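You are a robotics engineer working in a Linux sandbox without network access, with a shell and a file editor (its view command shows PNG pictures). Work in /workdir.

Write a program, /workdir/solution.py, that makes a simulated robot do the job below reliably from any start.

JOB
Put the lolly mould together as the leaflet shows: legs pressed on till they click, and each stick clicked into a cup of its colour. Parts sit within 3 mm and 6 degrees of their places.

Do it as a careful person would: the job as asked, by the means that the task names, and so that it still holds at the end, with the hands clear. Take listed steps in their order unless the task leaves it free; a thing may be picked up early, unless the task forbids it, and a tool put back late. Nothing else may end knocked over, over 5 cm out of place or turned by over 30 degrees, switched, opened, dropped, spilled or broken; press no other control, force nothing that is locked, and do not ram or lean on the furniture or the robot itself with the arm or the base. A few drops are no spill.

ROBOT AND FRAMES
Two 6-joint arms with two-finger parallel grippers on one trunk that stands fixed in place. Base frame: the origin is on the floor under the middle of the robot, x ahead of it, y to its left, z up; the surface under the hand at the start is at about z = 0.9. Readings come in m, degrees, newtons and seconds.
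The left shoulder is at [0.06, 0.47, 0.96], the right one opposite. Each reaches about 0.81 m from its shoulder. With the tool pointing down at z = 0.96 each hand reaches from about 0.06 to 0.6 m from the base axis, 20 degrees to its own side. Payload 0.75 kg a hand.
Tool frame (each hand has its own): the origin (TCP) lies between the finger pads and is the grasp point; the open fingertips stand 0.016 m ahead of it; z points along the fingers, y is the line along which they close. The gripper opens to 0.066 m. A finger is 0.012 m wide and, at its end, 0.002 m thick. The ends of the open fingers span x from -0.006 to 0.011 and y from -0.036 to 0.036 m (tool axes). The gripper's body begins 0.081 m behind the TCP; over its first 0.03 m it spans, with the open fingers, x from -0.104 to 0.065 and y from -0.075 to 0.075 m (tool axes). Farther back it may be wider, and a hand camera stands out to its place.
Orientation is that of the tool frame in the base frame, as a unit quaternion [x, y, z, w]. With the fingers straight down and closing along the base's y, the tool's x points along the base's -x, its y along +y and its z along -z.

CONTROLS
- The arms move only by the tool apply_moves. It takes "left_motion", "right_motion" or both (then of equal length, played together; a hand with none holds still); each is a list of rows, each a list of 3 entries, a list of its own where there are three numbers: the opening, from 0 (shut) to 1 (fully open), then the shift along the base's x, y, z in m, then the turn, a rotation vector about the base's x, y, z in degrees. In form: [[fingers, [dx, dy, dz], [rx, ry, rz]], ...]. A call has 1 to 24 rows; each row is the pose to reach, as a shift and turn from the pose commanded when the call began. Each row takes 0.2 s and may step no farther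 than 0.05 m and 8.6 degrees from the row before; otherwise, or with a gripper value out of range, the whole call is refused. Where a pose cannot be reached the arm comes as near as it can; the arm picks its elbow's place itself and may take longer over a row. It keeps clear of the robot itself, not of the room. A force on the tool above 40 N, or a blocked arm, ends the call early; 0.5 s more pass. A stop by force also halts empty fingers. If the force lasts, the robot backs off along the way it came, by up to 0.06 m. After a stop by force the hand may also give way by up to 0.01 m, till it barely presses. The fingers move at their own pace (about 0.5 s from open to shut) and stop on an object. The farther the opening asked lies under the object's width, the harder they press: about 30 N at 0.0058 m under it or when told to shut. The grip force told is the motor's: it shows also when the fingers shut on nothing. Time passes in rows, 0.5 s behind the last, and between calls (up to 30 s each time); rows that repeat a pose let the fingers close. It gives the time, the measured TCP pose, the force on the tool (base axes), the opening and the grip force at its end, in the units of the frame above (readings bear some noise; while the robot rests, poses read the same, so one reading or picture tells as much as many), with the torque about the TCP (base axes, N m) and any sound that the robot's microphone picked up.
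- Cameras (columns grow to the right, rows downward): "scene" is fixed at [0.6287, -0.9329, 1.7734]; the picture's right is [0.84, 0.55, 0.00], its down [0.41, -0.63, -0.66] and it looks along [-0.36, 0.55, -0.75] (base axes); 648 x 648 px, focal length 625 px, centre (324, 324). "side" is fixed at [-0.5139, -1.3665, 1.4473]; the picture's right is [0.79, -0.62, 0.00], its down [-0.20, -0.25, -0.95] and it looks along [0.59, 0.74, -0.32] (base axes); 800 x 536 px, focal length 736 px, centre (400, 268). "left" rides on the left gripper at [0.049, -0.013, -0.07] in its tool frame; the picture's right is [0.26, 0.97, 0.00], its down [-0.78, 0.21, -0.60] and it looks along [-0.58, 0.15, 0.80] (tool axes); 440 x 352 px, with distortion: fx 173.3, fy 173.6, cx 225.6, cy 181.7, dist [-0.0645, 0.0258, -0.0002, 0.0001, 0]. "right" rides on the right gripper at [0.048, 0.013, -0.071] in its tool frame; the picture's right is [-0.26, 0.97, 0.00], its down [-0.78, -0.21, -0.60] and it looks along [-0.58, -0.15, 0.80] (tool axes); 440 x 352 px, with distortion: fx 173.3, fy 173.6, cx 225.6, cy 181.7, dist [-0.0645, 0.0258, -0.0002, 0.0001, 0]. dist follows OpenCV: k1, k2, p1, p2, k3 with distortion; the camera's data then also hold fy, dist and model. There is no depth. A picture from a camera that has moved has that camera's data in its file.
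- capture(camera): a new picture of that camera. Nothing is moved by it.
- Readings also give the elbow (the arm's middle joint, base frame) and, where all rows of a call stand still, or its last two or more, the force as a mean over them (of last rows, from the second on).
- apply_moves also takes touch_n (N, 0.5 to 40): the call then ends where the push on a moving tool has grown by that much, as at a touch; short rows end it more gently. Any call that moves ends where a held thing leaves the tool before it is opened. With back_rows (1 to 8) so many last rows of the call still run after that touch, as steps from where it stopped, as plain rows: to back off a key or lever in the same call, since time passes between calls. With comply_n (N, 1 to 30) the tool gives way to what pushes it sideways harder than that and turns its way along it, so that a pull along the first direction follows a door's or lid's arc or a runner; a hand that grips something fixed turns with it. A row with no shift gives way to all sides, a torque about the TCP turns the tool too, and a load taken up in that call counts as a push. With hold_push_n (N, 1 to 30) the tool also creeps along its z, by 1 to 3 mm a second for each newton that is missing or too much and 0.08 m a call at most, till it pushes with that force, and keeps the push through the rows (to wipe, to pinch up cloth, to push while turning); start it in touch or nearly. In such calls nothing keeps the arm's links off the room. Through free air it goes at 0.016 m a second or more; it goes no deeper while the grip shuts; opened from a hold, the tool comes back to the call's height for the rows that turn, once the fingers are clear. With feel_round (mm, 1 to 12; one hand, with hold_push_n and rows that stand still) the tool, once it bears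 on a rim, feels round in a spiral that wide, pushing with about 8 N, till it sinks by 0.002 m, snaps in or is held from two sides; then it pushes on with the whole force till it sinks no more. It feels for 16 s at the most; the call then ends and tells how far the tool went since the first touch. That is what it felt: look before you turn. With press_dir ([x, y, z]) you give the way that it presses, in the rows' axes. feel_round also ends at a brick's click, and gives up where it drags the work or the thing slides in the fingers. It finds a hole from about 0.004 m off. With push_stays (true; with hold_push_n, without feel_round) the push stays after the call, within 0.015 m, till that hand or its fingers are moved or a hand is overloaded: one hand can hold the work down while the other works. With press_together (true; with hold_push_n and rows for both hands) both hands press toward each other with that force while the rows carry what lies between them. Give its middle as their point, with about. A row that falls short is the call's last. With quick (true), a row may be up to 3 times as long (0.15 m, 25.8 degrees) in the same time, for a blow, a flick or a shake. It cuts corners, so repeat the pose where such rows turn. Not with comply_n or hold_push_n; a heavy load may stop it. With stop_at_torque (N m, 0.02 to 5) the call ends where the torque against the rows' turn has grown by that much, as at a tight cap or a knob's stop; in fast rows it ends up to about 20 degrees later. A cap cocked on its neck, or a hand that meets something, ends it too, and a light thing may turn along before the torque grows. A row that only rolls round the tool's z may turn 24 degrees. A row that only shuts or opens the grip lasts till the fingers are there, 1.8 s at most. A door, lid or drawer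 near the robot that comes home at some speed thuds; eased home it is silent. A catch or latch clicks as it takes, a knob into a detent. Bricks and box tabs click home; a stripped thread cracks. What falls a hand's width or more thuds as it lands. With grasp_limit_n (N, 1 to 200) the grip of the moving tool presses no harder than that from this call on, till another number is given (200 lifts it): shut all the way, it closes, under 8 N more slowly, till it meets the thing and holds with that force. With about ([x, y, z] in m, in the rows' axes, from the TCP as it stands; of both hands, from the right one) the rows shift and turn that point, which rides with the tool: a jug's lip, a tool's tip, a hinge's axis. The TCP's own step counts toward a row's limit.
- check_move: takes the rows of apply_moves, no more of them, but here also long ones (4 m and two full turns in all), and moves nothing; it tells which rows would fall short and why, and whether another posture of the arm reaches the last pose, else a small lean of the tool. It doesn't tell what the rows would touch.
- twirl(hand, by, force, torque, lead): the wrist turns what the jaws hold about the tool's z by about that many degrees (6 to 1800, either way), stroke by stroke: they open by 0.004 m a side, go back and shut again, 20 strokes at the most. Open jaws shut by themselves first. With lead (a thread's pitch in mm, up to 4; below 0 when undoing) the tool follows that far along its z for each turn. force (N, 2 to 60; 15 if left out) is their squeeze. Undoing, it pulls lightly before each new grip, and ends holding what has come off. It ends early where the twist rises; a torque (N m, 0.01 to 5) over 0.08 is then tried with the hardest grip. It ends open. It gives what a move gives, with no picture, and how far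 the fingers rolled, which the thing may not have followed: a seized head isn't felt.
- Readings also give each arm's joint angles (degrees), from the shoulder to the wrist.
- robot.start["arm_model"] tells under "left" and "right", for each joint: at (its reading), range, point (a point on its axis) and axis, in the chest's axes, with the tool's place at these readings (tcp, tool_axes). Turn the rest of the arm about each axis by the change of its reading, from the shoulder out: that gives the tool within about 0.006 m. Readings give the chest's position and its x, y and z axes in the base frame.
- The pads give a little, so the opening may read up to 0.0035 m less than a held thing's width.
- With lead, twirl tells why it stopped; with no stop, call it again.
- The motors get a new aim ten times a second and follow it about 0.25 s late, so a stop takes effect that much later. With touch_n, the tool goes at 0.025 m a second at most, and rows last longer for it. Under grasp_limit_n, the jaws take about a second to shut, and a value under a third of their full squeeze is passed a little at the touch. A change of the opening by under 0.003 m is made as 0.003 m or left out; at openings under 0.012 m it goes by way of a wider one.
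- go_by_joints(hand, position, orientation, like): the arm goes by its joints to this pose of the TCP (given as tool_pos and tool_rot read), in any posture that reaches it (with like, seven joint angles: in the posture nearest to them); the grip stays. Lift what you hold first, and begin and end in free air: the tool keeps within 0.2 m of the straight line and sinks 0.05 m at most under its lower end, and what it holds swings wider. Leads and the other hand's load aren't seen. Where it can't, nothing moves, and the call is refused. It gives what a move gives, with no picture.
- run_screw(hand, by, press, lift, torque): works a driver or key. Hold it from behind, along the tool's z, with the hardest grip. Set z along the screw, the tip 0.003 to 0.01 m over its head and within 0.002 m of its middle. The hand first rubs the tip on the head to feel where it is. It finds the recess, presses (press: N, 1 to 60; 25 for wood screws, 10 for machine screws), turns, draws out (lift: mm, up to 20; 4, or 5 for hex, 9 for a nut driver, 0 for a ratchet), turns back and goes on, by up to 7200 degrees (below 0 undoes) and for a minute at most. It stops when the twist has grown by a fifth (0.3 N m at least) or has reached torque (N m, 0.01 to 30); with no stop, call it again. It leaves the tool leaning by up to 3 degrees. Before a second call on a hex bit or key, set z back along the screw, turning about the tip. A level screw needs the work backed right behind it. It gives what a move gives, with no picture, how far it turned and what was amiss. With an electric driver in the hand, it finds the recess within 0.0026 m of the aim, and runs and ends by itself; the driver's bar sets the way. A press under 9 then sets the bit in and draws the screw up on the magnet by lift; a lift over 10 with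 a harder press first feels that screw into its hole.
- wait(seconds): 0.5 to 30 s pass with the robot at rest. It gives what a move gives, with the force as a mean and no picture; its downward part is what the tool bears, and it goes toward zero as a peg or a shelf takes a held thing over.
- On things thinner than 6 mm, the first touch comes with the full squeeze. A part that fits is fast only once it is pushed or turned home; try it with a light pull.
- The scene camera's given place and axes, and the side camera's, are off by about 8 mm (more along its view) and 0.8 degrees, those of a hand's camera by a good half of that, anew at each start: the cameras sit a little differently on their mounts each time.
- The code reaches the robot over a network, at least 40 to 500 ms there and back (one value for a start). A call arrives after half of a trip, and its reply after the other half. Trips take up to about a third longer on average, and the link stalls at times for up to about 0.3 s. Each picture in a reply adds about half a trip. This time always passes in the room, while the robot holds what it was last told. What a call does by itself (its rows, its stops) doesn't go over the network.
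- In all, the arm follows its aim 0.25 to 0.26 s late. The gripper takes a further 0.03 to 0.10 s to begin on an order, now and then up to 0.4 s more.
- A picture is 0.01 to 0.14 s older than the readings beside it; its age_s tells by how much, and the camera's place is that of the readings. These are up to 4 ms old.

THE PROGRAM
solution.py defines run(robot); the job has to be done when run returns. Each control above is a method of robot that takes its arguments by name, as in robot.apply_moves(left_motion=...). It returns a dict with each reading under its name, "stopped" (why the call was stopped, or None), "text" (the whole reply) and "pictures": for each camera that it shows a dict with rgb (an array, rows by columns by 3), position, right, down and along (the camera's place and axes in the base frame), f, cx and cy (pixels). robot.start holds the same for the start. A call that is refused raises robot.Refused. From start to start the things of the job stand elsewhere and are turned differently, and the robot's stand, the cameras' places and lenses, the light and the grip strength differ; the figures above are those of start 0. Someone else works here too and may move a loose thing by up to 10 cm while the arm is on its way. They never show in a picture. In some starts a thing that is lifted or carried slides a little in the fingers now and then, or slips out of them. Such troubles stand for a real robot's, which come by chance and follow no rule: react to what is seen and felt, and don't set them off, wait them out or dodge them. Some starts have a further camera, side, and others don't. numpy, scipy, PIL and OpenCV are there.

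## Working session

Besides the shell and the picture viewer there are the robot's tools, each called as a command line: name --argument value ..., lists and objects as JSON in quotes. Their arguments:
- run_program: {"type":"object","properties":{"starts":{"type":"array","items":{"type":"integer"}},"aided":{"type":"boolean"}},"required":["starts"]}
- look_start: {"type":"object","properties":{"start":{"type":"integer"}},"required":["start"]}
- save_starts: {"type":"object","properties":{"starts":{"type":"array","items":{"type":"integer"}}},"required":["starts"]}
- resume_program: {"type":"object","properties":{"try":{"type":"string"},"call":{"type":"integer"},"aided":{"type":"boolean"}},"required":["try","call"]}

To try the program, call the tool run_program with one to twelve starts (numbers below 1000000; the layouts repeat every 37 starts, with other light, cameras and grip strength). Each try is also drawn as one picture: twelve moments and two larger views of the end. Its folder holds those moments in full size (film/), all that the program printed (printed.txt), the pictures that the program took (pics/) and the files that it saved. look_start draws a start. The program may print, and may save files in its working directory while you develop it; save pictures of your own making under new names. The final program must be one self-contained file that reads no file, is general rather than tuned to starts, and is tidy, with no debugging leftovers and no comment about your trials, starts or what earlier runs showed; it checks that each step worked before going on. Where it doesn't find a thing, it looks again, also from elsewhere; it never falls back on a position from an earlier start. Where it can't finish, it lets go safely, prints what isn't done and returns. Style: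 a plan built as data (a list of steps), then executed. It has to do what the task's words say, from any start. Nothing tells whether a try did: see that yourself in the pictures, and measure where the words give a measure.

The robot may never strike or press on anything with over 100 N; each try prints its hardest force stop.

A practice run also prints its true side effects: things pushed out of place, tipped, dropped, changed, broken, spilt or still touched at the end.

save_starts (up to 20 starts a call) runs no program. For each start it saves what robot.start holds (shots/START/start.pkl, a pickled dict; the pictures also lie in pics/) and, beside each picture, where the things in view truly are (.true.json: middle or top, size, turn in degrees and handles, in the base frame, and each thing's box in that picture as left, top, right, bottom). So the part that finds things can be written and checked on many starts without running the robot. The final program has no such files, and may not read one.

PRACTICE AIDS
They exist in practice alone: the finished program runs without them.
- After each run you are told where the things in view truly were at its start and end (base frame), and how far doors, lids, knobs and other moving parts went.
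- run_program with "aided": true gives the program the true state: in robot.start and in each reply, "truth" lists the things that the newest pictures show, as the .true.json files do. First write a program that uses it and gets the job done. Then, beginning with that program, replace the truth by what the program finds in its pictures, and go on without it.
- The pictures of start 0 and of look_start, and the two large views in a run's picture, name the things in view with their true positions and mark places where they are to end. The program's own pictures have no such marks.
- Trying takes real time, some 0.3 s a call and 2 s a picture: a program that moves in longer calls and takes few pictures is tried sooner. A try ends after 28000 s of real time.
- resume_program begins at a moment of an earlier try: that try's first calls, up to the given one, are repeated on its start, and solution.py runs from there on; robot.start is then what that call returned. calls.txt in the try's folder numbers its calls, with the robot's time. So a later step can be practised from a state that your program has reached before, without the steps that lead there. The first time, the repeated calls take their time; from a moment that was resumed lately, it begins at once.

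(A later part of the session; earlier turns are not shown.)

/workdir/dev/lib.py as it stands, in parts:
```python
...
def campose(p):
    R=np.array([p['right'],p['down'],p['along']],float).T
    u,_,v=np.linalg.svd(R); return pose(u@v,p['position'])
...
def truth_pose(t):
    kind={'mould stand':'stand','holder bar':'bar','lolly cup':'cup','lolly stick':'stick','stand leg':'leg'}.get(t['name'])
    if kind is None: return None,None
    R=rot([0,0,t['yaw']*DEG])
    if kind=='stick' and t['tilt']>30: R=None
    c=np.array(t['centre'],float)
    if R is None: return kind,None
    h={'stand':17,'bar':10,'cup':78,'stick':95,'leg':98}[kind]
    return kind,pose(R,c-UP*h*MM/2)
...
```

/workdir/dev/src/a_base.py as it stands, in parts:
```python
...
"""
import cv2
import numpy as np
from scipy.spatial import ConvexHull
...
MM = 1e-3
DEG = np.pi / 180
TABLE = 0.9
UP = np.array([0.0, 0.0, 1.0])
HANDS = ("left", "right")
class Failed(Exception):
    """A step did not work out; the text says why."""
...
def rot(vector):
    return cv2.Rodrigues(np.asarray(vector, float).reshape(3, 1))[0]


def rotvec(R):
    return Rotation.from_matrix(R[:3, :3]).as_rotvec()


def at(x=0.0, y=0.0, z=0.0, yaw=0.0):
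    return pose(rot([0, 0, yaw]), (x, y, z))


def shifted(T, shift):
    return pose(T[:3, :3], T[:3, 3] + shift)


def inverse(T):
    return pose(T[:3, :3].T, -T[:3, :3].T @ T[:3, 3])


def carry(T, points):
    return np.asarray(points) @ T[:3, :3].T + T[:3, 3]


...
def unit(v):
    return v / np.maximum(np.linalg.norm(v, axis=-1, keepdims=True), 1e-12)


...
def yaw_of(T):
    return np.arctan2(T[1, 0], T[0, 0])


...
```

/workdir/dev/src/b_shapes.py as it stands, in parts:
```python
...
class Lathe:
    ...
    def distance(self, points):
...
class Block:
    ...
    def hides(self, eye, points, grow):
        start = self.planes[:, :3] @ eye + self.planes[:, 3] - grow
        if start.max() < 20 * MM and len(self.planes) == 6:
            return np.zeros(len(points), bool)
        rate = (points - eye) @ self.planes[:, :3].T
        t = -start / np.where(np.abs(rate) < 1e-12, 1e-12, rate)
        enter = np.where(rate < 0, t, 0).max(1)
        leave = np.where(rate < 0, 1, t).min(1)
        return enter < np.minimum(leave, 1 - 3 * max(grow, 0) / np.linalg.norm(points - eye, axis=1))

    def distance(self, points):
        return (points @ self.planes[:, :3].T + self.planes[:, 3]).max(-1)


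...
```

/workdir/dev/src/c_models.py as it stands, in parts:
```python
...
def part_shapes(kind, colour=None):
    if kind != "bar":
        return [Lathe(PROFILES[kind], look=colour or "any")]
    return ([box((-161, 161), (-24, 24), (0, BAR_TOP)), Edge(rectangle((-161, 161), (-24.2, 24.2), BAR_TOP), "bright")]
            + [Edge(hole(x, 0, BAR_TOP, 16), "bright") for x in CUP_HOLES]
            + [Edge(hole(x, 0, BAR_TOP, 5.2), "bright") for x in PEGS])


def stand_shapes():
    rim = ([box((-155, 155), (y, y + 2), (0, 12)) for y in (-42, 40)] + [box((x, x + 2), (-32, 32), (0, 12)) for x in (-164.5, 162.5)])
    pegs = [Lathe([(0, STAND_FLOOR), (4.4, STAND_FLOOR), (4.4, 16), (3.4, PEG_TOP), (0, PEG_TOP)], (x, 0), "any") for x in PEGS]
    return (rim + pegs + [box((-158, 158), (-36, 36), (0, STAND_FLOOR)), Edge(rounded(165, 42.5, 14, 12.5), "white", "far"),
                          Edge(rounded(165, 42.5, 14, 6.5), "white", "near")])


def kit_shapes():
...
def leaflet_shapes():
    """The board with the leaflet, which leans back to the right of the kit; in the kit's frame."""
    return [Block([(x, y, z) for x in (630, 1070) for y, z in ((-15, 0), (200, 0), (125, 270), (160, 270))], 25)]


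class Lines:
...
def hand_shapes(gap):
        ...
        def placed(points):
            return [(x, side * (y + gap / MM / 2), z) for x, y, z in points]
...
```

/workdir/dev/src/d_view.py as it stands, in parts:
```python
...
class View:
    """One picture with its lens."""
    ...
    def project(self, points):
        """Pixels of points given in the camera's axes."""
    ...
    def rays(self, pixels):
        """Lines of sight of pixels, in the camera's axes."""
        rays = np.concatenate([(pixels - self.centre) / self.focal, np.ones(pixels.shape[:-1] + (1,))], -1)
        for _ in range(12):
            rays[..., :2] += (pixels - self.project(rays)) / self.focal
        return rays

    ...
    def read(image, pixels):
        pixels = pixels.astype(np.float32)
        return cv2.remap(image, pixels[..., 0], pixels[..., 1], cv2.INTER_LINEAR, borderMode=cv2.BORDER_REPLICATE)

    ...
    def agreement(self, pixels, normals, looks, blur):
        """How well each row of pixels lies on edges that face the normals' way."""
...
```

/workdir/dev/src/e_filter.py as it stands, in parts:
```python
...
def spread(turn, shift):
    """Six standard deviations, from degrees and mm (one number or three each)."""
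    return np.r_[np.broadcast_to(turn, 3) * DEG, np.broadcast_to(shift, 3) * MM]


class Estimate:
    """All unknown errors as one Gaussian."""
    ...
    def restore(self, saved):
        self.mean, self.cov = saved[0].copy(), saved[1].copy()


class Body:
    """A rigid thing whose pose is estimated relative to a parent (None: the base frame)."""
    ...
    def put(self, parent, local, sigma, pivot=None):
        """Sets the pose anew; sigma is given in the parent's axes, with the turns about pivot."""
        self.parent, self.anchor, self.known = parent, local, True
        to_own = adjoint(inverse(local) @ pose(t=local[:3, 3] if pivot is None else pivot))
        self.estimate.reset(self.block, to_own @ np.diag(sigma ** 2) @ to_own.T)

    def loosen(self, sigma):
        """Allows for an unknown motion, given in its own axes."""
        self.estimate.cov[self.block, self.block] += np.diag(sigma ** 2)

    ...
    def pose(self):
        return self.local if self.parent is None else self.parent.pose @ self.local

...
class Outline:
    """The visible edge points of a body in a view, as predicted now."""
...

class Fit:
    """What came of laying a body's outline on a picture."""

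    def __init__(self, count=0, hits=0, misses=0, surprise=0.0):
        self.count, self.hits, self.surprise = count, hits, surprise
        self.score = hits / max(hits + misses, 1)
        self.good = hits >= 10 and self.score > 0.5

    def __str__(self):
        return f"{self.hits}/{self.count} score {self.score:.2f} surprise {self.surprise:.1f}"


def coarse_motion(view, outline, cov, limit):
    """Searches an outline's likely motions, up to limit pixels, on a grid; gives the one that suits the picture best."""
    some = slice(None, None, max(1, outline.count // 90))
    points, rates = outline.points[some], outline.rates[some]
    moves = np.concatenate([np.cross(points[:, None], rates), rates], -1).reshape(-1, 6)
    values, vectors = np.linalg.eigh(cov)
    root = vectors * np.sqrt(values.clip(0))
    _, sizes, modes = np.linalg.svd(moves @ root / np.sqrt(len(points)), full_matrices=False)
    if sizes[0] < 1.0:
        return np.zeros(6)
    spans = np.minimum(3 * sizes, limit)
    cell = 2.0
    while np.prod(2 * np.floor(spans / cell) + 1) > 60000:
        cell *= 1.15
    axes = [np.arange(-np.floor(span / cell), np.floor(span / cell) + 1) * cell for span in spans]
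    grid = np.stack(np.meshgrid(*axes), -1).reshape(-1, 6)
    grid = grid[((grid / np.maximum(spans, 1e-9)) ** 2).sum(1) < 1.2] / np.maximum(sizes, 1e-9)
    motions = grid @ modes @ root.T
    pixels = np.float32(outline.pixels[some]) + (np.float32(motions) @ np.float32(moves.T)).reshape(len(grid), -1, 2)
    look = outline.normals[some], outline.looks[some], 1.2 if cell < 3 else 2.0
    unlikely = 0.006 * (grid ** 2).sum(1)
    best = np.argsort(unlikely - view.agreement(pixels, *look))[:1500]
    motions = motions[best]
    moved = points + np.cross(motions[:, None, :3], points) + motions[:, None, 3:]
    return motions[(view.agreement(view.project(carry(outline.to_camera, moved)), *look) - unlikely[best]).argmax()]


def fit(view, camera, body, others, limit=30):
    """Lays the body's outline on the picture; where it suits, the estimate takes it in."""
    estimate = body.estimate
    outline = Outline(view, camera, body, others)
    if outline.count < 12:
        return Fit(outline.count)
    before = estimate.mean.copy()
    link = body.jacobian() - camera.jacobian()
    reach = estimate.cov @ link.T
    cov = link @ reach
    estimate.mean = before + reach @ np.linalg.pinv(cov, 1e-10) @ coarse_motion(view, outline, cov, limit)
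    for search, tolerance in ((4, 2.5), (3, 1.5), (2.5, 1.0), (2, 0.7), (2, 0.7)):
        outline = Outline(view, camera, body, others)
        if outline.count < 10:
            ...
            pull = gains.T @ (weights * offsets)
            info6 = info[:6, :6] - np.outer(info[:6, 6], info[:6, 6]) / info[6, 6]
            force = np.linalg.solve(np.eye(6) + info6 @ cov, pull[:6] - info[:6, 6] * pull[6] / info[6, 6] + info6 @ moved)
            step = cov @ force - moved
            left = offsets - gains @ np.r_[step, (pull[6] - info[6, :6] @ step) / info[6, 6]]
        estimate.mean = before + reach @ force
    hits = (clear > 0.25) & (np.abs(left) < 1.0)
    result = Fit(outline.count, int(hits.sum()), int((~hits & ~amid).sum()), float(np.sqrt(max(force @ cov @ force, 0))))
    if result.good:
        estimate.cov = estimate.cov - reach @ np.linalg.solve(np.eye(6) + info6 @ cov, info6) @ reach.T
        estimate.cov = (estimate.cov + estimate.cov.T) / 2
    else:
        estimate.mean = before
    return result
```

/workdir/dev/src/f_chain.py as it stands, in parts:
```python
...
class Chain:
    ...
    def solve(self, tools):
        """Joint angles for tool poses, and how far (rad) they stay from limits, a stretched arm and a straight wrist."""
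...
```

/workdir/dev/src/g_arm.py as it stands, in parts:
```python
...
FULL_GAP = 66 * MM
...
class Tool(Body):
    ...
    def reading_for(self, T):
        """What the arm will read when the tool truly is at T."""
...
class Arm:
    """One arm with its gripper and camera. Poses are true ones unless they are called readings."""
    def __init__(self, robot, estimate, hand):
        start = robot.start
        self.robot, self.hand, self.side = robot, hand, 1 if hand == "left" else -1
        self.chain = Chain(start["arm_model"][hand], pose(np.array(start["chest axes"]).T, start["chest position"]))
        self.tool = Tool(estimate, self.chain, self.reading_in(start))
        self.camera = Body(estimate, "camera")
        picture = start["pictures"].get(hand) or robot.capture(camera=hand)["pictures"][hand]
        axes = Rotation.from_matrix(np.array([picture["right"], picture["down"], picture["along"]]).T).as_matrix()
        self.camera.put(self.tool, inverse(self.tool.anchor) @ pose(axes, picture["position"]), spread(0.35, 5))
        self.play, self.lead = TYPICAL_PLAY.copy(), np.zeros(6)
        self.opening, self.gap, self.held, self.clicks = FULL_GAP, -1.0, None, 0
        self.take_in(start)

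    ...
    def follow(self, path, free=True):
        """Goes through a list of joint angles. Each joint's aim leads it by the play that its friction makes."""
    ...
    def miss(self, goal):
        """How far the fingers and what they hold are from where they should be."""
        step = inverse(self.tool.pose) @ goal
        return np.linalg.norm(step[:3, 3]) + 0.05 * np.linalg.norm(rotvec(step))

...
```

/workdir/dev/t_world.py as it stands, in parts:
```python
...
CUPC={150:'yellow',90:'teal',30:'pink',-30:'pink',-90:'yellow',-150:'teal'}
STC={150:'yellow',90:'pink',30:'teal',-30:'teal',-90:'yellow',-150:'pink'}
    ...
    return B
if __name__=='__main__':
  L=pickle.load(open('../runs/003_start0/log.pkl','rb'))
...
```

```bash
cd /workdir/dev; python3 - <<'E'
s=open('src/b_shapes.py').read()
s=s.replace("        if start.max() < 20 * MM and len(self.planes) == 6:\n","        if start.max() < 15 * MM:       # the camera's own housing\n")
open('src/b_shapes.py','w').write(s)
s=open('src/e_filter.py').read()
old=s[s.index('class Fit:'):s.index('def coarse_motion')]
new='''# The share of its outline that has to be found for a body to count as seen.
NEEDED = {"tool": 0.8, "bar": 0.75, "stand": 0.65, "kit": 0.65, "leg": 0.55, "cup": 0.6, "stick": 0.6}


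class Fit:
    """What came of laying a body's outline on a picture."""

    def __init__(self, body, count, hits=0, misses=0, surprise=0.0):
        self.count, self.hits, self.surprise = count, hits, surprise
        self.score = hits / max(hits + misses, 1)
        self.merit = hits - 2 * misses - surprise ** 2 / 2
        self.good = hits >= 12 and self.score > NEEDED[body.kind] and surprise < 6

    def __bool__(self):
        return bool(self.good)


'''
s=s.replace(old,new)
s=s.replace("Fit(outline.count","Fit(body, outline.count").replace("if result.good:","if result:")
open('src/e_filter.py','w').write(s)
E
cat > src/h_room.py <<'E'


# ---------------------------------------------------------------- keeping clear

def backed(T, distance):
    """The tool pose T, drawn back along its fingers."""
    return T @ at(z=-distance)


def raised(T, height):
    return at(z=height) @ T


@lru_cache(maxsize=None)
def hand_at(millimetres):
    return Body(Estimate(), "tool", hand_shapes(millimetres * MM))


def hand_with(opening):
    return hand_at(int(round(opening / MM)))


class Room:
    """What is in an arm's way: the counter and some bodies, each with its pose."""

    def __init__(self, placed):
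        self.points = np.vstack([carry(T, body.points) for body, T in placed])
        blocks = [shape.planes @ inverse(T) for body, T in placed for shape in body.solids if isinstance(shape, Block)]
        self.planes = np.vstack(blocks)
        self.starts = np.cumsum([0] + [len(planes) for planes in blocks[:-1]])

    def from_blocks(self, points):
        return np.maximum.reduceat(points @ self.planes[:, :3].T + self.planes[:, 3], self.starts, axis=1).min()

    def gap(self, body, T, counter=True):
        """The distance of a body at pose T from the rest."""
        points = carry(T, body.points)
        gap = min(self.from_blocks(points), points[:, 2].min() - TABLE + 3 * MM if counter else 1.0)
        others = carry(inverse(T), self.points)
        others = others[((others - body.middle) ** 2).sum(1) < (body.radius + 0.05) ** 2]
        return min([gap] + [shape.distance(others).min() for shape in body.solids if len(others)])

    def arm_gap(self, arm, T, opening, angles, held=None):
        forearm = np.linspace(*arm.chain.placed(angles)[0][[2, 4]], 8)
        gap = min(self.gap(hand_with(opening), T), self.from_blocks(forearm) - 40 * MM)
        return min(gap, self.gap(held, T @ held.local)) if held else gap


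def strain(angles, margin):
    """How awkward postures are; infinite where they cannot be taken."""
    cost = (np.maximum(0, 15 - margin / DEG) / 8) ** 2 + (angles[..., 3] / (60 * DEG)) ** 2 + (angles[..., 5] / (130 * DEG)) ** 2
    return np.where(margin > 2 * DEG, cost, np.inf)


def crowding(gap, wanted=12 * MM):
    return (3 * max(0, 1 - gap / wanted)) ** 2 if gap > 0.25 * wanted else np.inf


def cheapest(costs, extra, tries=12):
    """The least total of costs[i] + extra(i) and its index; extra is slow and never negative."""
    best = (np.inf, None)
    for i in np.argsort(costs)[:tries]:
        if costs[i] >= best[0]:
            break
        best = min(best, (costs[i] + extra(i), i), key=lambda pair: pair[0])
    return best


def within_reach(arm, T):
    """T, drawn toward the shoulder as far as it takes to reach it."""
    for _ in range(15):
        if arm.chain.solve(T)[1] > 0:
            break
        T = shifted(T, 10 * MM * unit((arm.chain.shoulder - T[:3, 3]) * [1, 1, 0]))
    return T


def free_path(arm, room, goal):
    """Joint angles, row by row, that take the arm to a pose clear of everything; slow where it is tight."""
    start, opening = arm.tool.pose, max(arm.gap, arm.opening)

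    def gap_at(angles):
        T = arm.chain.placed(angles)[2]
        return room.arm_gap(arm, T, opening, angles, arm.held), T
    ends = [gap_at(arm.chain.solve(T)[0]) for T in (start, goal)]
    for rises in sorted(product((0, 0.025, 0.05, 0.08, 0.12, 0.18), repeat=2), key=sum):
        vias = ([start] + [within_reach(arm, raised(start, rises[0]))] * (rises[0] > 0)
                + [within_reach(arm, raised(goal, rises[1]))] * (rises[1] > 0) + [goal])
        course = CourseOf(arm.chain.solve(np.array(vias))[0])
        marks, s = [], 0.0
        gap, T = ends[0]
        while s < len(vias) - 1:
            ahead = inverse(T) @ arm.chain.placed(course(s + 0.01))[2]
            rate = max(np.linalg.norm(ahead[:3, 3]) / np.clip(5 * MM + 0.6 * gap, 8 * MM, 32 * MM),
                       np.linalg.norm(rotvec(ahead)) / (5.5 * DEG), 0.005)
            s = min(s + 0.01 / rate, np.floor(s) + 1)
            gap, T = gap_at(course(s))
            if gap < min([22 * MM] + [end - 1.5 * MM + 0.25 * np.linalg.norm(T[:3, 3] - E[:3, 3]) for end, E in ends]):
                break
            marks.append(s)
        else:
            readings = [arm.tool.anchor] + [arm.tool.reading_for(T) for T in vias[1:]]
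            return list(map(CourseOf(arm.chain.solve(np.array(readings))[0]), marks))
    raise Failed(f"no free way for the {arm.hand} arm")


class CourseOf:
    """Joint angles along straight pieces between postures; piece k runs from k to k + 1."""

    def __init__(self, postures):
        self.postures = postures

    def __call__(self, s):
        k = min(int(s), len(self.postures) - 2)
        return self.postures[k] + (s - k) * (self.postures[k + 1] - self.postures[k])
E
cat > src/i_world.py <<'E'


# ---------------------------------------------------------------- finding things

DOWN = pose(np.diag([-1.0, 1.0, -1.0]))

# The two rims (r, z in mm) on which a round part lies when it is on its side.
RIMS = {"cup": [((11, 1.5), (18, COLLAR))], "leg": [((12, 4.5), (9, SHOULDER))],
        "stick": [((19.4, 56.5), (7.5, 95)), ((3.2, 1.5), (19.4, DISC))]}

# Where to look for parts, in the kit's frame (mm), and the part of the counter where they may be.
LOOKOUTS = [("left", 60, 70), ("left", -90, 70), ("right", 320, 20), ("left", 20, 190), ("right", 480, 40), ("right", 420, 170),
            ("right", 250, 130), ("left", 120, -30), ("left", -100, -30), ("left", -120, 190), ("left", 150, 170),
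            ("right", 570, 150), ("right", 550, -20), ("left", -230, 60)]
WORK_AREA = ((-290, -110), (680, 290))


def leaning(heading, lean):
    """The tool's turn with its fingers leaning from straight down toward a heading."""
    return at(yaw=heading) @ pose(rot([0, -lean, 0])) @ DOWN


def lying(rims):
    """A round part on its side, its middle over the origin and its top toward x."""
    (r0, z0), (r1, z1) = np.array(rims) * MM
    R = rot([0, np.pi / 2 - np.arctan2(r1 - r0, z1 - z0), 0])
    return pose(R, -(R @ [0, 0, 45 * MM]) * [1, 1, 0] - (R @ [r0, 0, z0]) * UP)


def rest_poses(kind, step=15):
    """The ways in which a part can rest on a level surface at the origin."""
    yaws = [at(yaw=yaw * DEG) for yaw in range(0, 360, step)]
    if kind == "bar":
        return [at(yaw=yaw * DEG) for yaw in range(-135, -44, 5)]
    return [np.eye(4)] * (kind != "stick") + [yaw @ lying(rims) for rims in RIMS[kind] for yaw in yaws]


def grid(xs, ys, step):
    return np.array([(x, y, 0.0) for x in np.arange(xs[0], xs[1] + step / 2, step) for y in np.arange(ys[0], ys[1] + step / 2, step)])


class World:
    """The robot's picture of its work, and the looking that keeps it true."""

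    def __init__(self, robot):
        self.robot, self.estimate = robot, Estimate()
        self.arms = self.left, self.right = [Arm(robot, self.estimate, hand) for hand in HANDS]
        self.left.pair = self.right.pair = self.arms
        self.kit = Body(self.estimate, "kit", kit_shapes())
        self.leaflet = Body(self.estimate, "leaflet", leaflet_shapes())
        self.stand = Body(self.estimate, "stand", stand_shapes())
        kinds = [("bar", None), ("leg", None), ("leg", None)] + [(k, c) for k in ("stick", "cup") for c in COLOURS * 2]
        self.parts = [Body(self.estimate, kind, part_shapes(kind, colour), colour) for kind, colour in kinds]
        self.bar = self.parts[0]
        self.seated = set()

    def bodies(self):
        return [body for body in [self.left.tool, self.right.tool, self.kit, self.leaflet, self.stand] + self.parts if body.known]

    def room(self, *without, instead=()):
        return Room([(body, body.pose) for body in self.bodies() if body not in without] + list(instead))

    def other(self, arm):
        return self.right if arm is self.left else self.left

    def travel(self, arm, goal):
        if arm.miss(goal) > 2 * MM:
            arm.follow(free_path(arm, self.room(arm.tool, arm.held), goal))
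            if arm.held:
                arm.held.loosen(spread([2, 2, 0.5], [1.5, 1.5, 1.5]))

    def ground(self, point):
        """The height of what a thing would rest on at this point."""
        x, y, _ = np.abs(carry(inverse(self.kit.pose), point) / MM - [0, 61, 0])
        if x < 210 and y < 92:
            return TABLE + (KIT_TOP if carry(inverse(self.kit.pose), point)[1] > 31 * MM else KIT_PLATE) * MM
        x, y, _ = np.abs(carry(inverse(self.stand.pose), point) / MM)
        return TABLE + (STAND_FLOOR * MM if self.stand.known and x < 165 and y < 42 else 0)

    # ------------------------------------------------------------ single pictures

    def fit(self, view, arm, body, limit=30):
        return fit(view, arm.camera, body, self.bodies(), limit)

    def look(self, arm):
        """Takes a picture and lays the large things on it, which tells where the camera is."""
        view = View(self.robot.capture(camera=arm.hand)["pictures"][arm.hand])
        if not arm.held and arm.gap > 40 * MM and arm.looks < 3:
            arm.looks += bool(fit(view, arm.camera, arm.tool, []))
        self.stand.loosen(spread([0, 0, 0.05], [0.2, 0.2, 0]))
        large = [body for body in (self.bar, self.stand, self.kit) if body.known and body is not arm.held]
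        large.sort(key=lambda body: -Outline(view, arm.camera, body, self.bodies()).count)
        view.fits = {body: self.fit(view, arm, body) for body in large}
        return view

    def search(self, view, arm, body, seeds, span, sigma):
        """Looks for a body round some poses, up to span away on the level. Leaves it where it suits best."""
        before, saved = (body.parent, body.anchor, body.known), self.estimate.saved()
        screens, ranked = [self.left.tool, self.right.tool], []
        for seed in seeds:
            body.put(None, seed, sigma)
            outline = Outline(view, arm.camera, body, screens, spacing=4)
            if outline.count >= 12:
                some = slice(None, None, max(1, outline.count // 50))
                shifts = grid((-span, span), (-span, span), 2 * np.linalg.norm(seed[:3, 3] - arm.camera.pose[:3, 3]) / view.focal[0])
                pixels = view.project(carry(outline.to_camera, outline.points[some] + shifts[:, None]))
                scores = view.agreement(pixels, outline.normals[some], outline.looks[some], 1.2) * outline.count / (outline.count + 15)
                ranked.append((scores.max(), shifted(seed, shifts[scores.argmax()])))
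        best = (0, None)
        for _, T in sorted(ranked, key=lambda pair: -pair[0])[:6]:
            self.estimate.restore(saved)
            body.put(None, T, sigma, pivot=carry(T, body.middle))
            result = self.fit(view, arm, body, limit=8)
            if result and result.hits >= MIN_HITS[body.kind] and result.merit > best[0]:
                best = (result.merit, (T, self.estimate.saved()))
        body.parent, body.anchor, body.known = (None, best[1][0], True) if best[1] else before
        self.estimate.restore(best[1][1] if best[1] else saved)
        return best[1] is not None

    def fill_kit(self, view, arm):
        """Notes which parts stand in the kit's own places."""
        places = [("leg", at(x * MM, y * MM, KIT_PLATE * MM)) for x, y in KIT_LEGS]
        places += [(kind, at(x * MM, y * MM, KIT_SOCKET * MM)) for kind, y in KIT_ROWS.items() for x in KIT_SLOTS]
        for kind, place in places:
            T = self.kit.pose @ place
            if any(part.known and np.linalg.norm(part.pose[:3, 3] - T[:3, 3]) < 15 * MM for part in self.parts):
                continue
            pixels = view.project(carry(inverse(arm.camera.pose) @ T, np.outer(np.linspace(55, 75, 5) * MM, UP)))
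            colour = None if kind == "leg" else max(COLOURS, key=lambda c: view.read(view.shares[c], pixels[None]).mean())
            part = next((p for p in self.parts if not p.known and (p.kind, p.colour) == (kind, colour)), None)
            if part:
                saved = self.estimate.saved()
                part.put(self.kit, place, spread(0.7, [0.5, 0.5, 0.3]))
                result = self.fit(view, arm, part)
                if not result or result.hits < MIN_HITS[kind]:
                    part.known = False
                    self.estimate.restore(saved)

    def blobs(self, view, arm, colour):
        """Points of the work area over which the picture shows this colour where no known part explains it."""
        mask = np.uint8(view.shares[colour] > 0.5)
        for part in self.parts:
            seen = carry(inverse(arm.camera.pose) @ part.pose, part.points)
            if part.known and part.colour == colour and seen[:, 2].min() > 0.01:
                hull = cv2.convexHull(np.int32(view.project(seen)))
                cv2.polylines(cv2.fillConvexPoly(mask, hull, 0), [hull], True, 0, 5)
        _, _, stats, middles = cv2.connectedComponentsWithStats(mask)
        eye, points = arm.camera.pose[:3, 3], []
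        for area, middle in sorted(zip(stats[1:, cv2.CC_STAT_AREA], middles[1:]), key=lambda pair: -pair[0])[:8]:
            ray = arm.camera.pose[:3, :3] @ view.rays(middle)
            depth = (TABLE + 30 * MM - eye[2]) / min(ray[2], -1e-3)
            local = carry(inverse(self.kit.pose), eye + ray * depth)[:2] / MM
            if area * (depth / view.focal[0] / MM) ** 2 > 250 and (local > WORK_AREA[0]).all() and (local < WORK_AREA[1]).all():
                points.append(eye + ray * depth)
        return points

    def search_near(self, view, arm, part, points, span):
        """Looks for a loose part round some points, in each way that it can rest."""
        places = [at(point[0], point[1], self.ground(point)) for point in points]
        seeds = [place @ rest for place in places for rest in rest_poses(part.kind)]
        return self.search(view, arm, part, seeds, span, spread([2.5, 2.5, 8], [15, 15, 1.5]))

    def scan(self, view, arm):
        """Looks through a picture for the coloured parts that are still missing."""
        for colour in COLOURS:
            for point in self.blobs(view, arm, colour):
                missing = {part.kind: part for part in self.parts if not part.known and part.colour == colour}
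                any(self.search_near(view, arm, missing[kind], [point], 30 * MM) for kind in sorted(missing))

    # ------------------------------------------------------------ looking round

    def viewpoint(self, arm, point, distance):
        """A free pose from which the camera has the point ahead of the fingers."""
        radial = np.arctan2(*(point - arm.chain.shoulder)[1::-1])
        options = list(product(radial * np.array([0, 0.5, 1, 1.4]), np.arange(-10, 56, 13) * DEG, (1, 1.2, 1.45)))
        sight = unit(np.array([-0.15, 0.05 * arm.side, 1]))
        tools = np.array([at(*point) @ leaning(heading, lean) @ at(*(-arm.camera.local[:3, 3] - sight * distance * scale))
                          for heading, lean, scale in options])
        angles, margin = arm.chain.solve(tools)
        costs = strain(angles, margin) + [heading ** 2 + (lean / (25 * DEG)) ** 2 + 8 * (scale - 1) for heading, lean, scale in options]
        room = self.room(arm.tool, arm.held)
        _, i = cheapest(costs, lambda i: crowding(room.arm_gap(arm, tools[i], FULL_GAP, angles[i], arm.held), 40 * MM), 40)
        return None if i is None else tools[i]

    def inspect(self, arm, point, distance=0.24):
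        """Goes to look at a point; gives the picture, or None if there is no place to look from."""
        goal = self.viewpoint(arm, point, distance)
        if goal is None:
            return None
        if not arm.held:
            arm.opening = FULL_GAP
        self.travel(arm, goal)
        return self.look(arm)

    def park(self, arm):
        goal = at(0.27, 0.33 * arm.side, TABLE + 0.24) @ leaning(-0.5 * arm.side, 0.15)
        if arm.side * arm.tool.pose[1, 3] < 0.28 or arm.tool.pose[2, 3] < TABLE + 0.2:
            self.travel(arm, goal)

    def make_way(self, arm, point):
        """Takes the other arm away if it is near a point where this one is to work."""
        other = self.other(arm)
        if np.linalg.norm((other.tool.pose[:3, 3] - point)[:2]) < 0.3 or other.side * (other.tool.pose[1, 3] - point[1]) < 0.1:
            self.park(other)

    def find_large(self, arm, body, middle, height):
        """Finds the bar or the stand, which lie across the robot's front, somewhere round a point."""
        for dx, dy in ((0, 0), (0.08, 0), (-0.05, 0.08), (-0.05, -0.08), (0.12, 0.08), (0.12, -0.08)):
            point = np.array([middle[0] + dx, middle[1] + dy, TABLE])
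            self.make_way(arm, point)
            view = self.inspect(arm, point, 0.32)
            seeds = [at(x, y, height, yaw * DEG) for x, y, _ in grid((-0.1, 0.1), (-0.08, 0.08), 0.1) + point
                     for yaw in range(-118, -61, 4)]
            if view and self.search(view, arm, body, seeds, 0.055, spread([0.1, 0.1, 4], [20, 20, 0.3])):
                return view
        raise Failed(f"the {body} was not found")

    def survey(self):
        view = self.find_large(self.left, self.bar, (0.37, 0.17), TABLE + KIT_BED * MM)
        self.kit.put(None, at(*self.bar.pose[:2, 3], TABLE, yaw_of(self.bar.pose)), spread([0.05, 0.05, 4], [20, 20, 0.2]))
        self.bar.put(self.kit, at(z=KIT_BED * MM), spread([0.1, 0.1, 0.2], [1, 0.7, 0.2]))
        self.leaflet.put(self.kit, np.eye(4), spread(0, 0))
        self.fit(view, self.left, self.bar, limit=6)
        self.fit(view, self.left, self.kit)
        self.fill_kit(view, self.left)
        self.scan(view, self.left)
        self.scan(self.find_large(self.right, self.stand, carry(self.kit.pose, [0.41, 0.05, 0]), TABLE), self.right)
        self.gather(lambda: all(part.known for part in self.parts))

    def gather(self, enough):
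        """Looks from place after place till enough parts are known."""
        for hand, x, y in LOOKOUTS:
            if enough():
                return
            arm, point = self.arms[HANDS.index(hand)], carry(self.kit.pose, [x * MM, y * MM, 0.03])
            self.make_way(arm, point)
            view = self.inspect(arm, point)
            if view:
                self.fill_kit(view, arm)
                self.scan(view, arm)
E
python3 - <<'E'
s=open('/workdir/dev/src/a_base.py').read()
s=s.replace('import cv2\n','from functools import lru_cache\nfrom itertools import product\n\nimport cv2\n')
open('/workdir/dev/src/a_base.py','w').write(s)
s=open('/workdir/dev/src/e_filter.py').read()
s=s.replace('''"stick": 0.6}
''','''"stick": 0.6}
# The number of edge points that it takes to find it anew.
MIN_HITS = {"bar": 90, "stand": 55, "leg": 20, "cup": 16, "stick": 14}
''')
open('/workdir/dev/src/e_filter.py','w').write(s)
s=open('/workdir/dev/src/g_arm.py').read()
s=s.replace("self.opening, self.gap, self.held, self.clicks = FULL_GAP, -1.0, None, 0","self.opening, self.gap, self.held, self.clicks, self.looks = FULL_GAP, -1.0, None, 0, 0")
open('/workdir/dev/src/g_arm.py','w').write(s)
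E
```

```text
(no output)
```

```bash
cd /workdir/dev; cat > src/j_routes.py <<'E'


# ---------------------------------------------------------------- grips and routes

PINCH = np.array([3.5, 0, 8]) * MM      # the point between the fingertips that meets a part's axis
SLACK = 7 * MM                          # between each open finger and the part
APPROACH = 45 * MM                      # the last, straight piece of the way to a grip
LIFT = 28 * MM                          # a part is lifted straight up by this much


class Grip:
    """A way to hold a part: the tool's pose in the part's frame, with the copies that the part's symmetry gives."""

    def __init__(self, kind, tool, width, cost=0.0, seats=True):
        self.spins = np.array([at(yaw=spin * DEG) for spin in range(0, 360, 180 if kind == "bar" else 15)])
        self.tool, self.tools, self.width, self.cost, self.seats = tool, self.spins @ tool, width, cost, seats


def grips(kind, leans, width, height, x=0, heading=0, best=32, cost=0.0, seats=True):
    return [Grip(kind, at(x * MM, 0, height * MM) @ leaning(heading * DEG, lean * DEG) @ at(*-PINCH), width * MM,
                 cost + min(((lean - best) / 18) ** 2, 4 + abs(lean) / 30), seats) for lean in leans]


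UPRIGHT, SIDEWAYS = (10, 22, 32, 42, 50, 57), (-68, -58, 66, 74, 90, -90)
GRIPS = {
    "leg": grips("leg", UPRIGHT + SIDEWAYS, 18, 70),
    "cup": grips("cup", UPRIGHT + SIDEWAYS, 36, 73),
    "stick": (grips("stick", UPRIGHT + SIDEWAYS[:4], 15, 83)
              + grips("stick", (50, 60, 70, 85, 107, -107), 38.8, 55.3, best=60, seats=False)
              + grips("stick", (75, 90, 107, 125, -90, -107, -125), 6.4, 28, best=100, cost=1, seats=False)),
    "bar": (grips("bar", (0, 15, 25, 35, 45), 48, 5, best=25)
            + [grip for x in (-88, 88) for grip in grips("bar", (-12, 0, 12, 24), 14, 8.5, x, 90, best=5, seats=False)]),
}


class Route:
    """The first leg of a part's way to its seat: which arm takes it and how, and where it then goes."""

    def __init__(self, cost=np.inf, arm=None, grip=None, tool=None, then=None):
        self.cost, self.arm, self.grip, self.tool, self.then = cost, arm, grip, tool, then


def best_of(routes):
    return min(routes, key=lambda route: route.cost, default=Route())


class Planner:
    """Finds how a part can get to its seat: directly, from hand to hand, or by way of a free spot."""

    def __init__(self, world, part, seat, rise):
        self.world, self.part = world, part
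        self.room = world.room(part, world.left.tool, world.right.tool)
        self.seat_costs = {grip: grip.cost + self.station(world.right, grip, seat, rise)[0] for grip in GRIPS[part.kind] if grip.seats}
        self.seat_costs = {grip: cost for grip, cost in self.seat_costs.items() if cost < np.inf}
        self.handover = lru_cache(maxsize=None)(self.handover)

    def station(self, arm, grip, place, rise=LIFT, limit=np.inf):
        """The cost of taking or leaving the part at a place with a grip, and the index of the grip's best copy."""
        tools = place @ grip.tools
        stages = np.array([tools, backed(tools, APPROACH), raised(tools, rise)])
        angles, margin = arm.chain.solve(stages)
        costs = strain(angles, margin).max(0)

        def crowded(i):
            gap = self.room.arm_gap(arm, stages[0, i], grip.width + 2 * SLACK, angles[0, i])
            for k in (1, 2):
                if gap > 3 * MM:
                    gap = min(gap, self.room.arm_gap(arm, stages[k, i], grip.width + 2 * SLACK, angles[k, i]))
            return crowding(gap)
        return cheapest(np.where(costs < limit, costs, np.inf), crowded, 24)

    def pick(self, arm, onward, place, then):
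        """The best grip for an arm at a place, given what each grip costs from there on."""
        best = Route()
        for grip in sorted(onward, key=onward.get):
            cost, i = self.station(arm, grip, place, limit=best.cost - onward[grip])
            if cost + onward[grip] < best.cost:
                best = Route(cost + onward[grip], arm, grip, grip.tools[i], then)
        return best

    def handover(self, given):
        """For the left hand's grip: the cost, the part's pose in the air, and the right hand's grip and its pose on the part."""
        world, part = self.world, self.part
        giver = Room([(hand_with(given.width + SLACK), given.tool)])
        takes = [(cost + crowding(giver.gap(hand_with(grip.width + 2 * SLACK), tool, False), 20 * MM), grip, tool)
                 for grip, cost in self.seat_costs.items() for tool in grip.tools]
        takes = sorted((take for take in takes if take[0] < np.inf), key=lambda take: take[0])[:16]
        if not takes:
            return np.inf, None, None, None
        tilts = [pose(rot([a * DEG, b * DEG, 0])) for a, b in ((0, 0), (20, 0), (-20, 0), (0, 20), (0, -20), (-40, 0), (-30, -25))]
        options = list(product(world.kit.pose[0, 3] + np.array([0.03, 0.08]), (-0.07, 0, 0.07), (0.07, 0.11, 0.15),
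                               tilts[:1] if part.kind == "bar" else tilts, range(0, 360, 15)))
        places = np.array([at(x, y, TABLE + z) @ tilt @ at(yaw=yaw * DEG) for x, y, z, tilt, yaw in options])
        left_angles, margin = world.left.chain.solve(places @ given.tool)
        costs = strain(left_angles, margin) + 10 * (places[:, 2, 3] - TABLE) + 4 * (1 - places[:, 2, 2])
        order = np.argsort(costs)[:500]
        tools = places[order, None] @ np.array([tool for _, _, tool in takes])
        angles, margin = world.right.chain.solve(np.array([tools, backed(tools, APPROACH)]))
        costs = strain(angles, margin).max(0) + costs[order, None] + [cost for cost, _, _ in takes]
        which, costs = costs.argmin(1), costs.min(1)

        def crowded(i):
            place, j = places[order[i]], which[i]
            return crowding(min(self.room.gap(part, place), self.room.arm_gap(world.right, tools[i, j], FULL_GAP, angles[0, i, j]),
                                self.room.arm_gap(world.left, place @ given.tool, FULL_GAP, left_angles[order[i]])), 35 * MM)
        cost, i = cheapest(costs, crowded, 80)
        return (np.inf, None, None, None) if i is None else (cost, places[order[i]], *takes[which[i]][1:])

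    def onward(self, place):
        """The best route from a place that does without setting the part down."""
        route = self.pick(self.world.right, self.seat_costs, place, "seat")
        if route.cost > 4 and self.part.kind in ("stick", "bar"):
            reached = [grip for grip in GRIPS[self.part.kind]
                       if not grip.seats and self.station(self.world.left, grip, place)[0] < np.inf]
            costs = {grip: 4 + grip.cost + self.handover(grip)[0] for grip in reached}
            route = best_of([route, self.pick(self.world.left, costs, place, "hand over")])
        return route

    def spots(self, upright):
        """Free places to set the part down, each with a cost for the risk that it tips or rolls off."""
        kit, kind = self.world.kit.pose, self.part.kind
        if upright:
            spots = [(1.0, at(x * MM, y * MM, KIT_PLATE * MM)) for x, y in product((115, 150), (0,))]
            spots += [(0.0, at(x * MM, KIT_ROWS["cup"] * MM, KIT_SOCKET * MM)) for x in KIT_SLOTS[-2:] if kind == "cup"]
            spots += [(1.0 + (y < 0), at(x * MM, y * MM)) for x, y in product((245, 280, 320, 360), (-25, 5, 45, 85, 125))]
        else:
            spots = [(1.0, at(x * MM, y * MM, z * MM) @ rest) for x, y, z in ((135, 0, KIT_PLATE), (280, -15, 0), (330, -15, 0), (270, 60, 0))
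                     for rest in rest_poses(kind, 45)[kind != "stick":][:8]]
        others = self.world.room(self.part, self.world.left.tool, self.world.right.tool, self.world.kit)
        spots = [(cost + crowding(others.gap(self.part, kit @ spot, False), 30 * MM), kit @ spot) for cost, spot in spots]
        return [spot for spot in spots if spot[0] < np.inf]

    def set_down(self, arm, grip_costs, upright):
        """The best grip and spot for an arm to leave the part where it can go on from; the route's tool is the spot."""
        spots = [(cost + self.onward(spot).cost, spot) for cost, spot in self.spots(upright)]
        best = Route()
        for cost, spot in sorted(spots, key=lambda pair: pair[0]):
            if cost + min(grip_costs.values(), default=np.inf) < best.cost:
                route = self.pick(arm, {grip: cost + extra for grip, extra in grip_costs.items()}, spot, "set down")
                best = best_of([best, Route(route.cost, arm, route.grip, spot, "set down")])
        return best

    def route(self):
        place = self.part.pose
        best = self.onward(place)
        ways = [upright for upright in (True, False) if self.part.kind != "bar" and not (upright and self.part.kind == "stick")]
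        for upright, arm in product(ways, self.world.arms):
            if best.cost > (7 if upright else 25):
                picks = {grip: self.station(arm, grip, place) for grip in GRIPS[self.part.kind]}
                costs = {grip: 4 + grip.cost + cost for grip, (cost, _) in picks.items() if cost < np.inf}
                route = self.set_down(arm, costs, upright) if costs else Route()
                if route.cost < best.cost:
                    best = Route(route.cost, arm, route.grip, route.grip.tools[picks[route.grip][1]], "set down")
        return best
E
cat > t_plan.py <<'E'
from lib import *
from t_world import CUPC,STC
import sys
class Fake:
    class Refused(Exception): pass
    def __init__(s,d): s.start=d
def things(s):
    th={}
    for f in glob.glob(f'/workdir/shots/{s}/pics/*.true.json'):
        j=json.load(open(f))
        for t in (j if isinstance(j,list) else j['things']): th[(t['name'],tuple(t['centre']))]=t
    return list(th.values())
def lying_pose(t):
    # truth yaw of a lying stick: heading of its own x axis; both senses are tried by the caller
    T=at(yaw=(t['yaw']+LY)*DEG)@lying(RIMS['stick'][0]); c=carry(T,[0,0,.0475]); return shifted(T,np.r_[np.array(t['centre'][:2])-c[:2],TABLE])
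LY=0
def true_world(s):
    d=pickle.load(open(f'/workdir/shots/{s}/start.pkl','rb')); W=World(Fake(d)); th=things(s); z=spread(0,0)
    bar=[truth_pose(t)[1] for t in th if t['name']=='holder bar'][0]; K=at(*bar[:2,3],TABLE,yaw_of(bar))
    W.kit.put(None,K,z); W.leaflet.put(W.kit,np.eye(4),z); W.bar.put(W.kit,at(z=.014),z)
    loose=[]
    def new(k,c): return next(p for p in W.parts if not p.known and p.kind==k and (c=='?' or p.colour==c))
    for t in th:
        k,T=truth_pose(t)
        if k=='stand': W.stand.put(None,at(*T[:2,3],TABLE,(yaw_of(T)%np.pi)-np.pi),z)
        elif k=='leg': new(k,None).put(None,T,z)
        elif k in('cup','stick'):
            if T is None: loose.append((k,lying_pose(t))); continue
            x,y,_=(inverse(K)@T)[:3,3]/MM; sl=min(KIT_SLOTS,key=lambda v:abs(v-x))
            if abs(sl-x)<4 and abs(y-KIT_ROWS[k])<4: new(k,(CUPC if k=='cup' else STC)[sl]).put(None,T,z)
            else: loose.append((k,T))
    for k,T in loose: new(k,'?').put(None,T,z)
    return W
def seats():
    b=STAND_FLOOR+SHOULDER; c=b+BAR_TOP-COLLAR; order=list(zip(CUP_HOLES,COLOURS*2))
    return ([('leg',None,at(x*MM,0,STAND_FLOOR*MM),.022) for x in PEGS[::-1]]+[('bar',None,at(z=b*MM),.025)]
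      +[('cup',col,at(x*MM,0,c*MM),.073) for x,col in order]+[('stick',col,at(x*MM,0,(c+CUP_TOP-DISC)*MM),.064) for x,col in order])
def lean_of(T): return np.degrees(np.arctan2(T[2,0],-T[2,2]))
if __name__=='__main__':
  for s in map(int,sys.argv[1:]):
    W=true_world(s); out=[]; t0=time.time()
    for kind,col,local,rise in seats():
        cands=[p for p in W.parts if (p.kind,p.colour)==(kind,col) and p not in W.seated]
        p=min(cands,key=lambda p:p.pose[1,3]); t=time.time()
        pl=Planner(W,p,W.stand.pose@local,rise); r=pl.route()
        ly='~' if abs(p.pose[2,2])<.5 else ''
        out.append('%s%s:%s%s %.0f %s'%(kind[0],ly,{'seat':'D','hand over':'H','set down':'S',None:'NONE'}[r.then],r.arm.hand[0] if r.arm else '',r.cost,'%.0f'%lean_of(r.tool) if r.arm else 'seatgrips %d'%len(pl.seat_costs)))
        p.put(W.stand,local,spread(0,0)); W.seated.add(p)
    print(s,'%.0fs'%(time.time()-t0),' | '.join(out),flush=True)
E
python3 - <<'E'
from t_plan import *
for t in things(0):
    if t['tilt']>30: print(t); T=lying_pose(t); print(carry(T,[[0,0,0],[0,0,.095]]))
L=pickle.load(open('../runs/003_start0/log.pkl','rb'))
d=[d for d in L if d['tag']=='cap right b'][0]; p=d['pictures']['right']; v=View(p); C=campose(p)
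for px,z in (((196,20),.93),((305,18),.907)):
    r=C[:3,:3]@v.rays(np.array(px,float)); print(C[:3,3]+r*(z-C[2,3])/r[2])
E
```

```text
{'name': 'lolly stick', 'centre': [0.269, -0.215, 0.92], 'size': [0.039, 0.039, 0.095], 'yaw': 123.0, 'tilt': 107, 'foot_top_z': [0.883, 0.957], 'box': [-17, 18, 17, 44]}
[[ 0.294 -0.253  0.935]
 [ 0.244 -0.177  0.907]]
[ 0.251 -0.255  0.93 ]
[ 0.267 -0.158  0.907]
```

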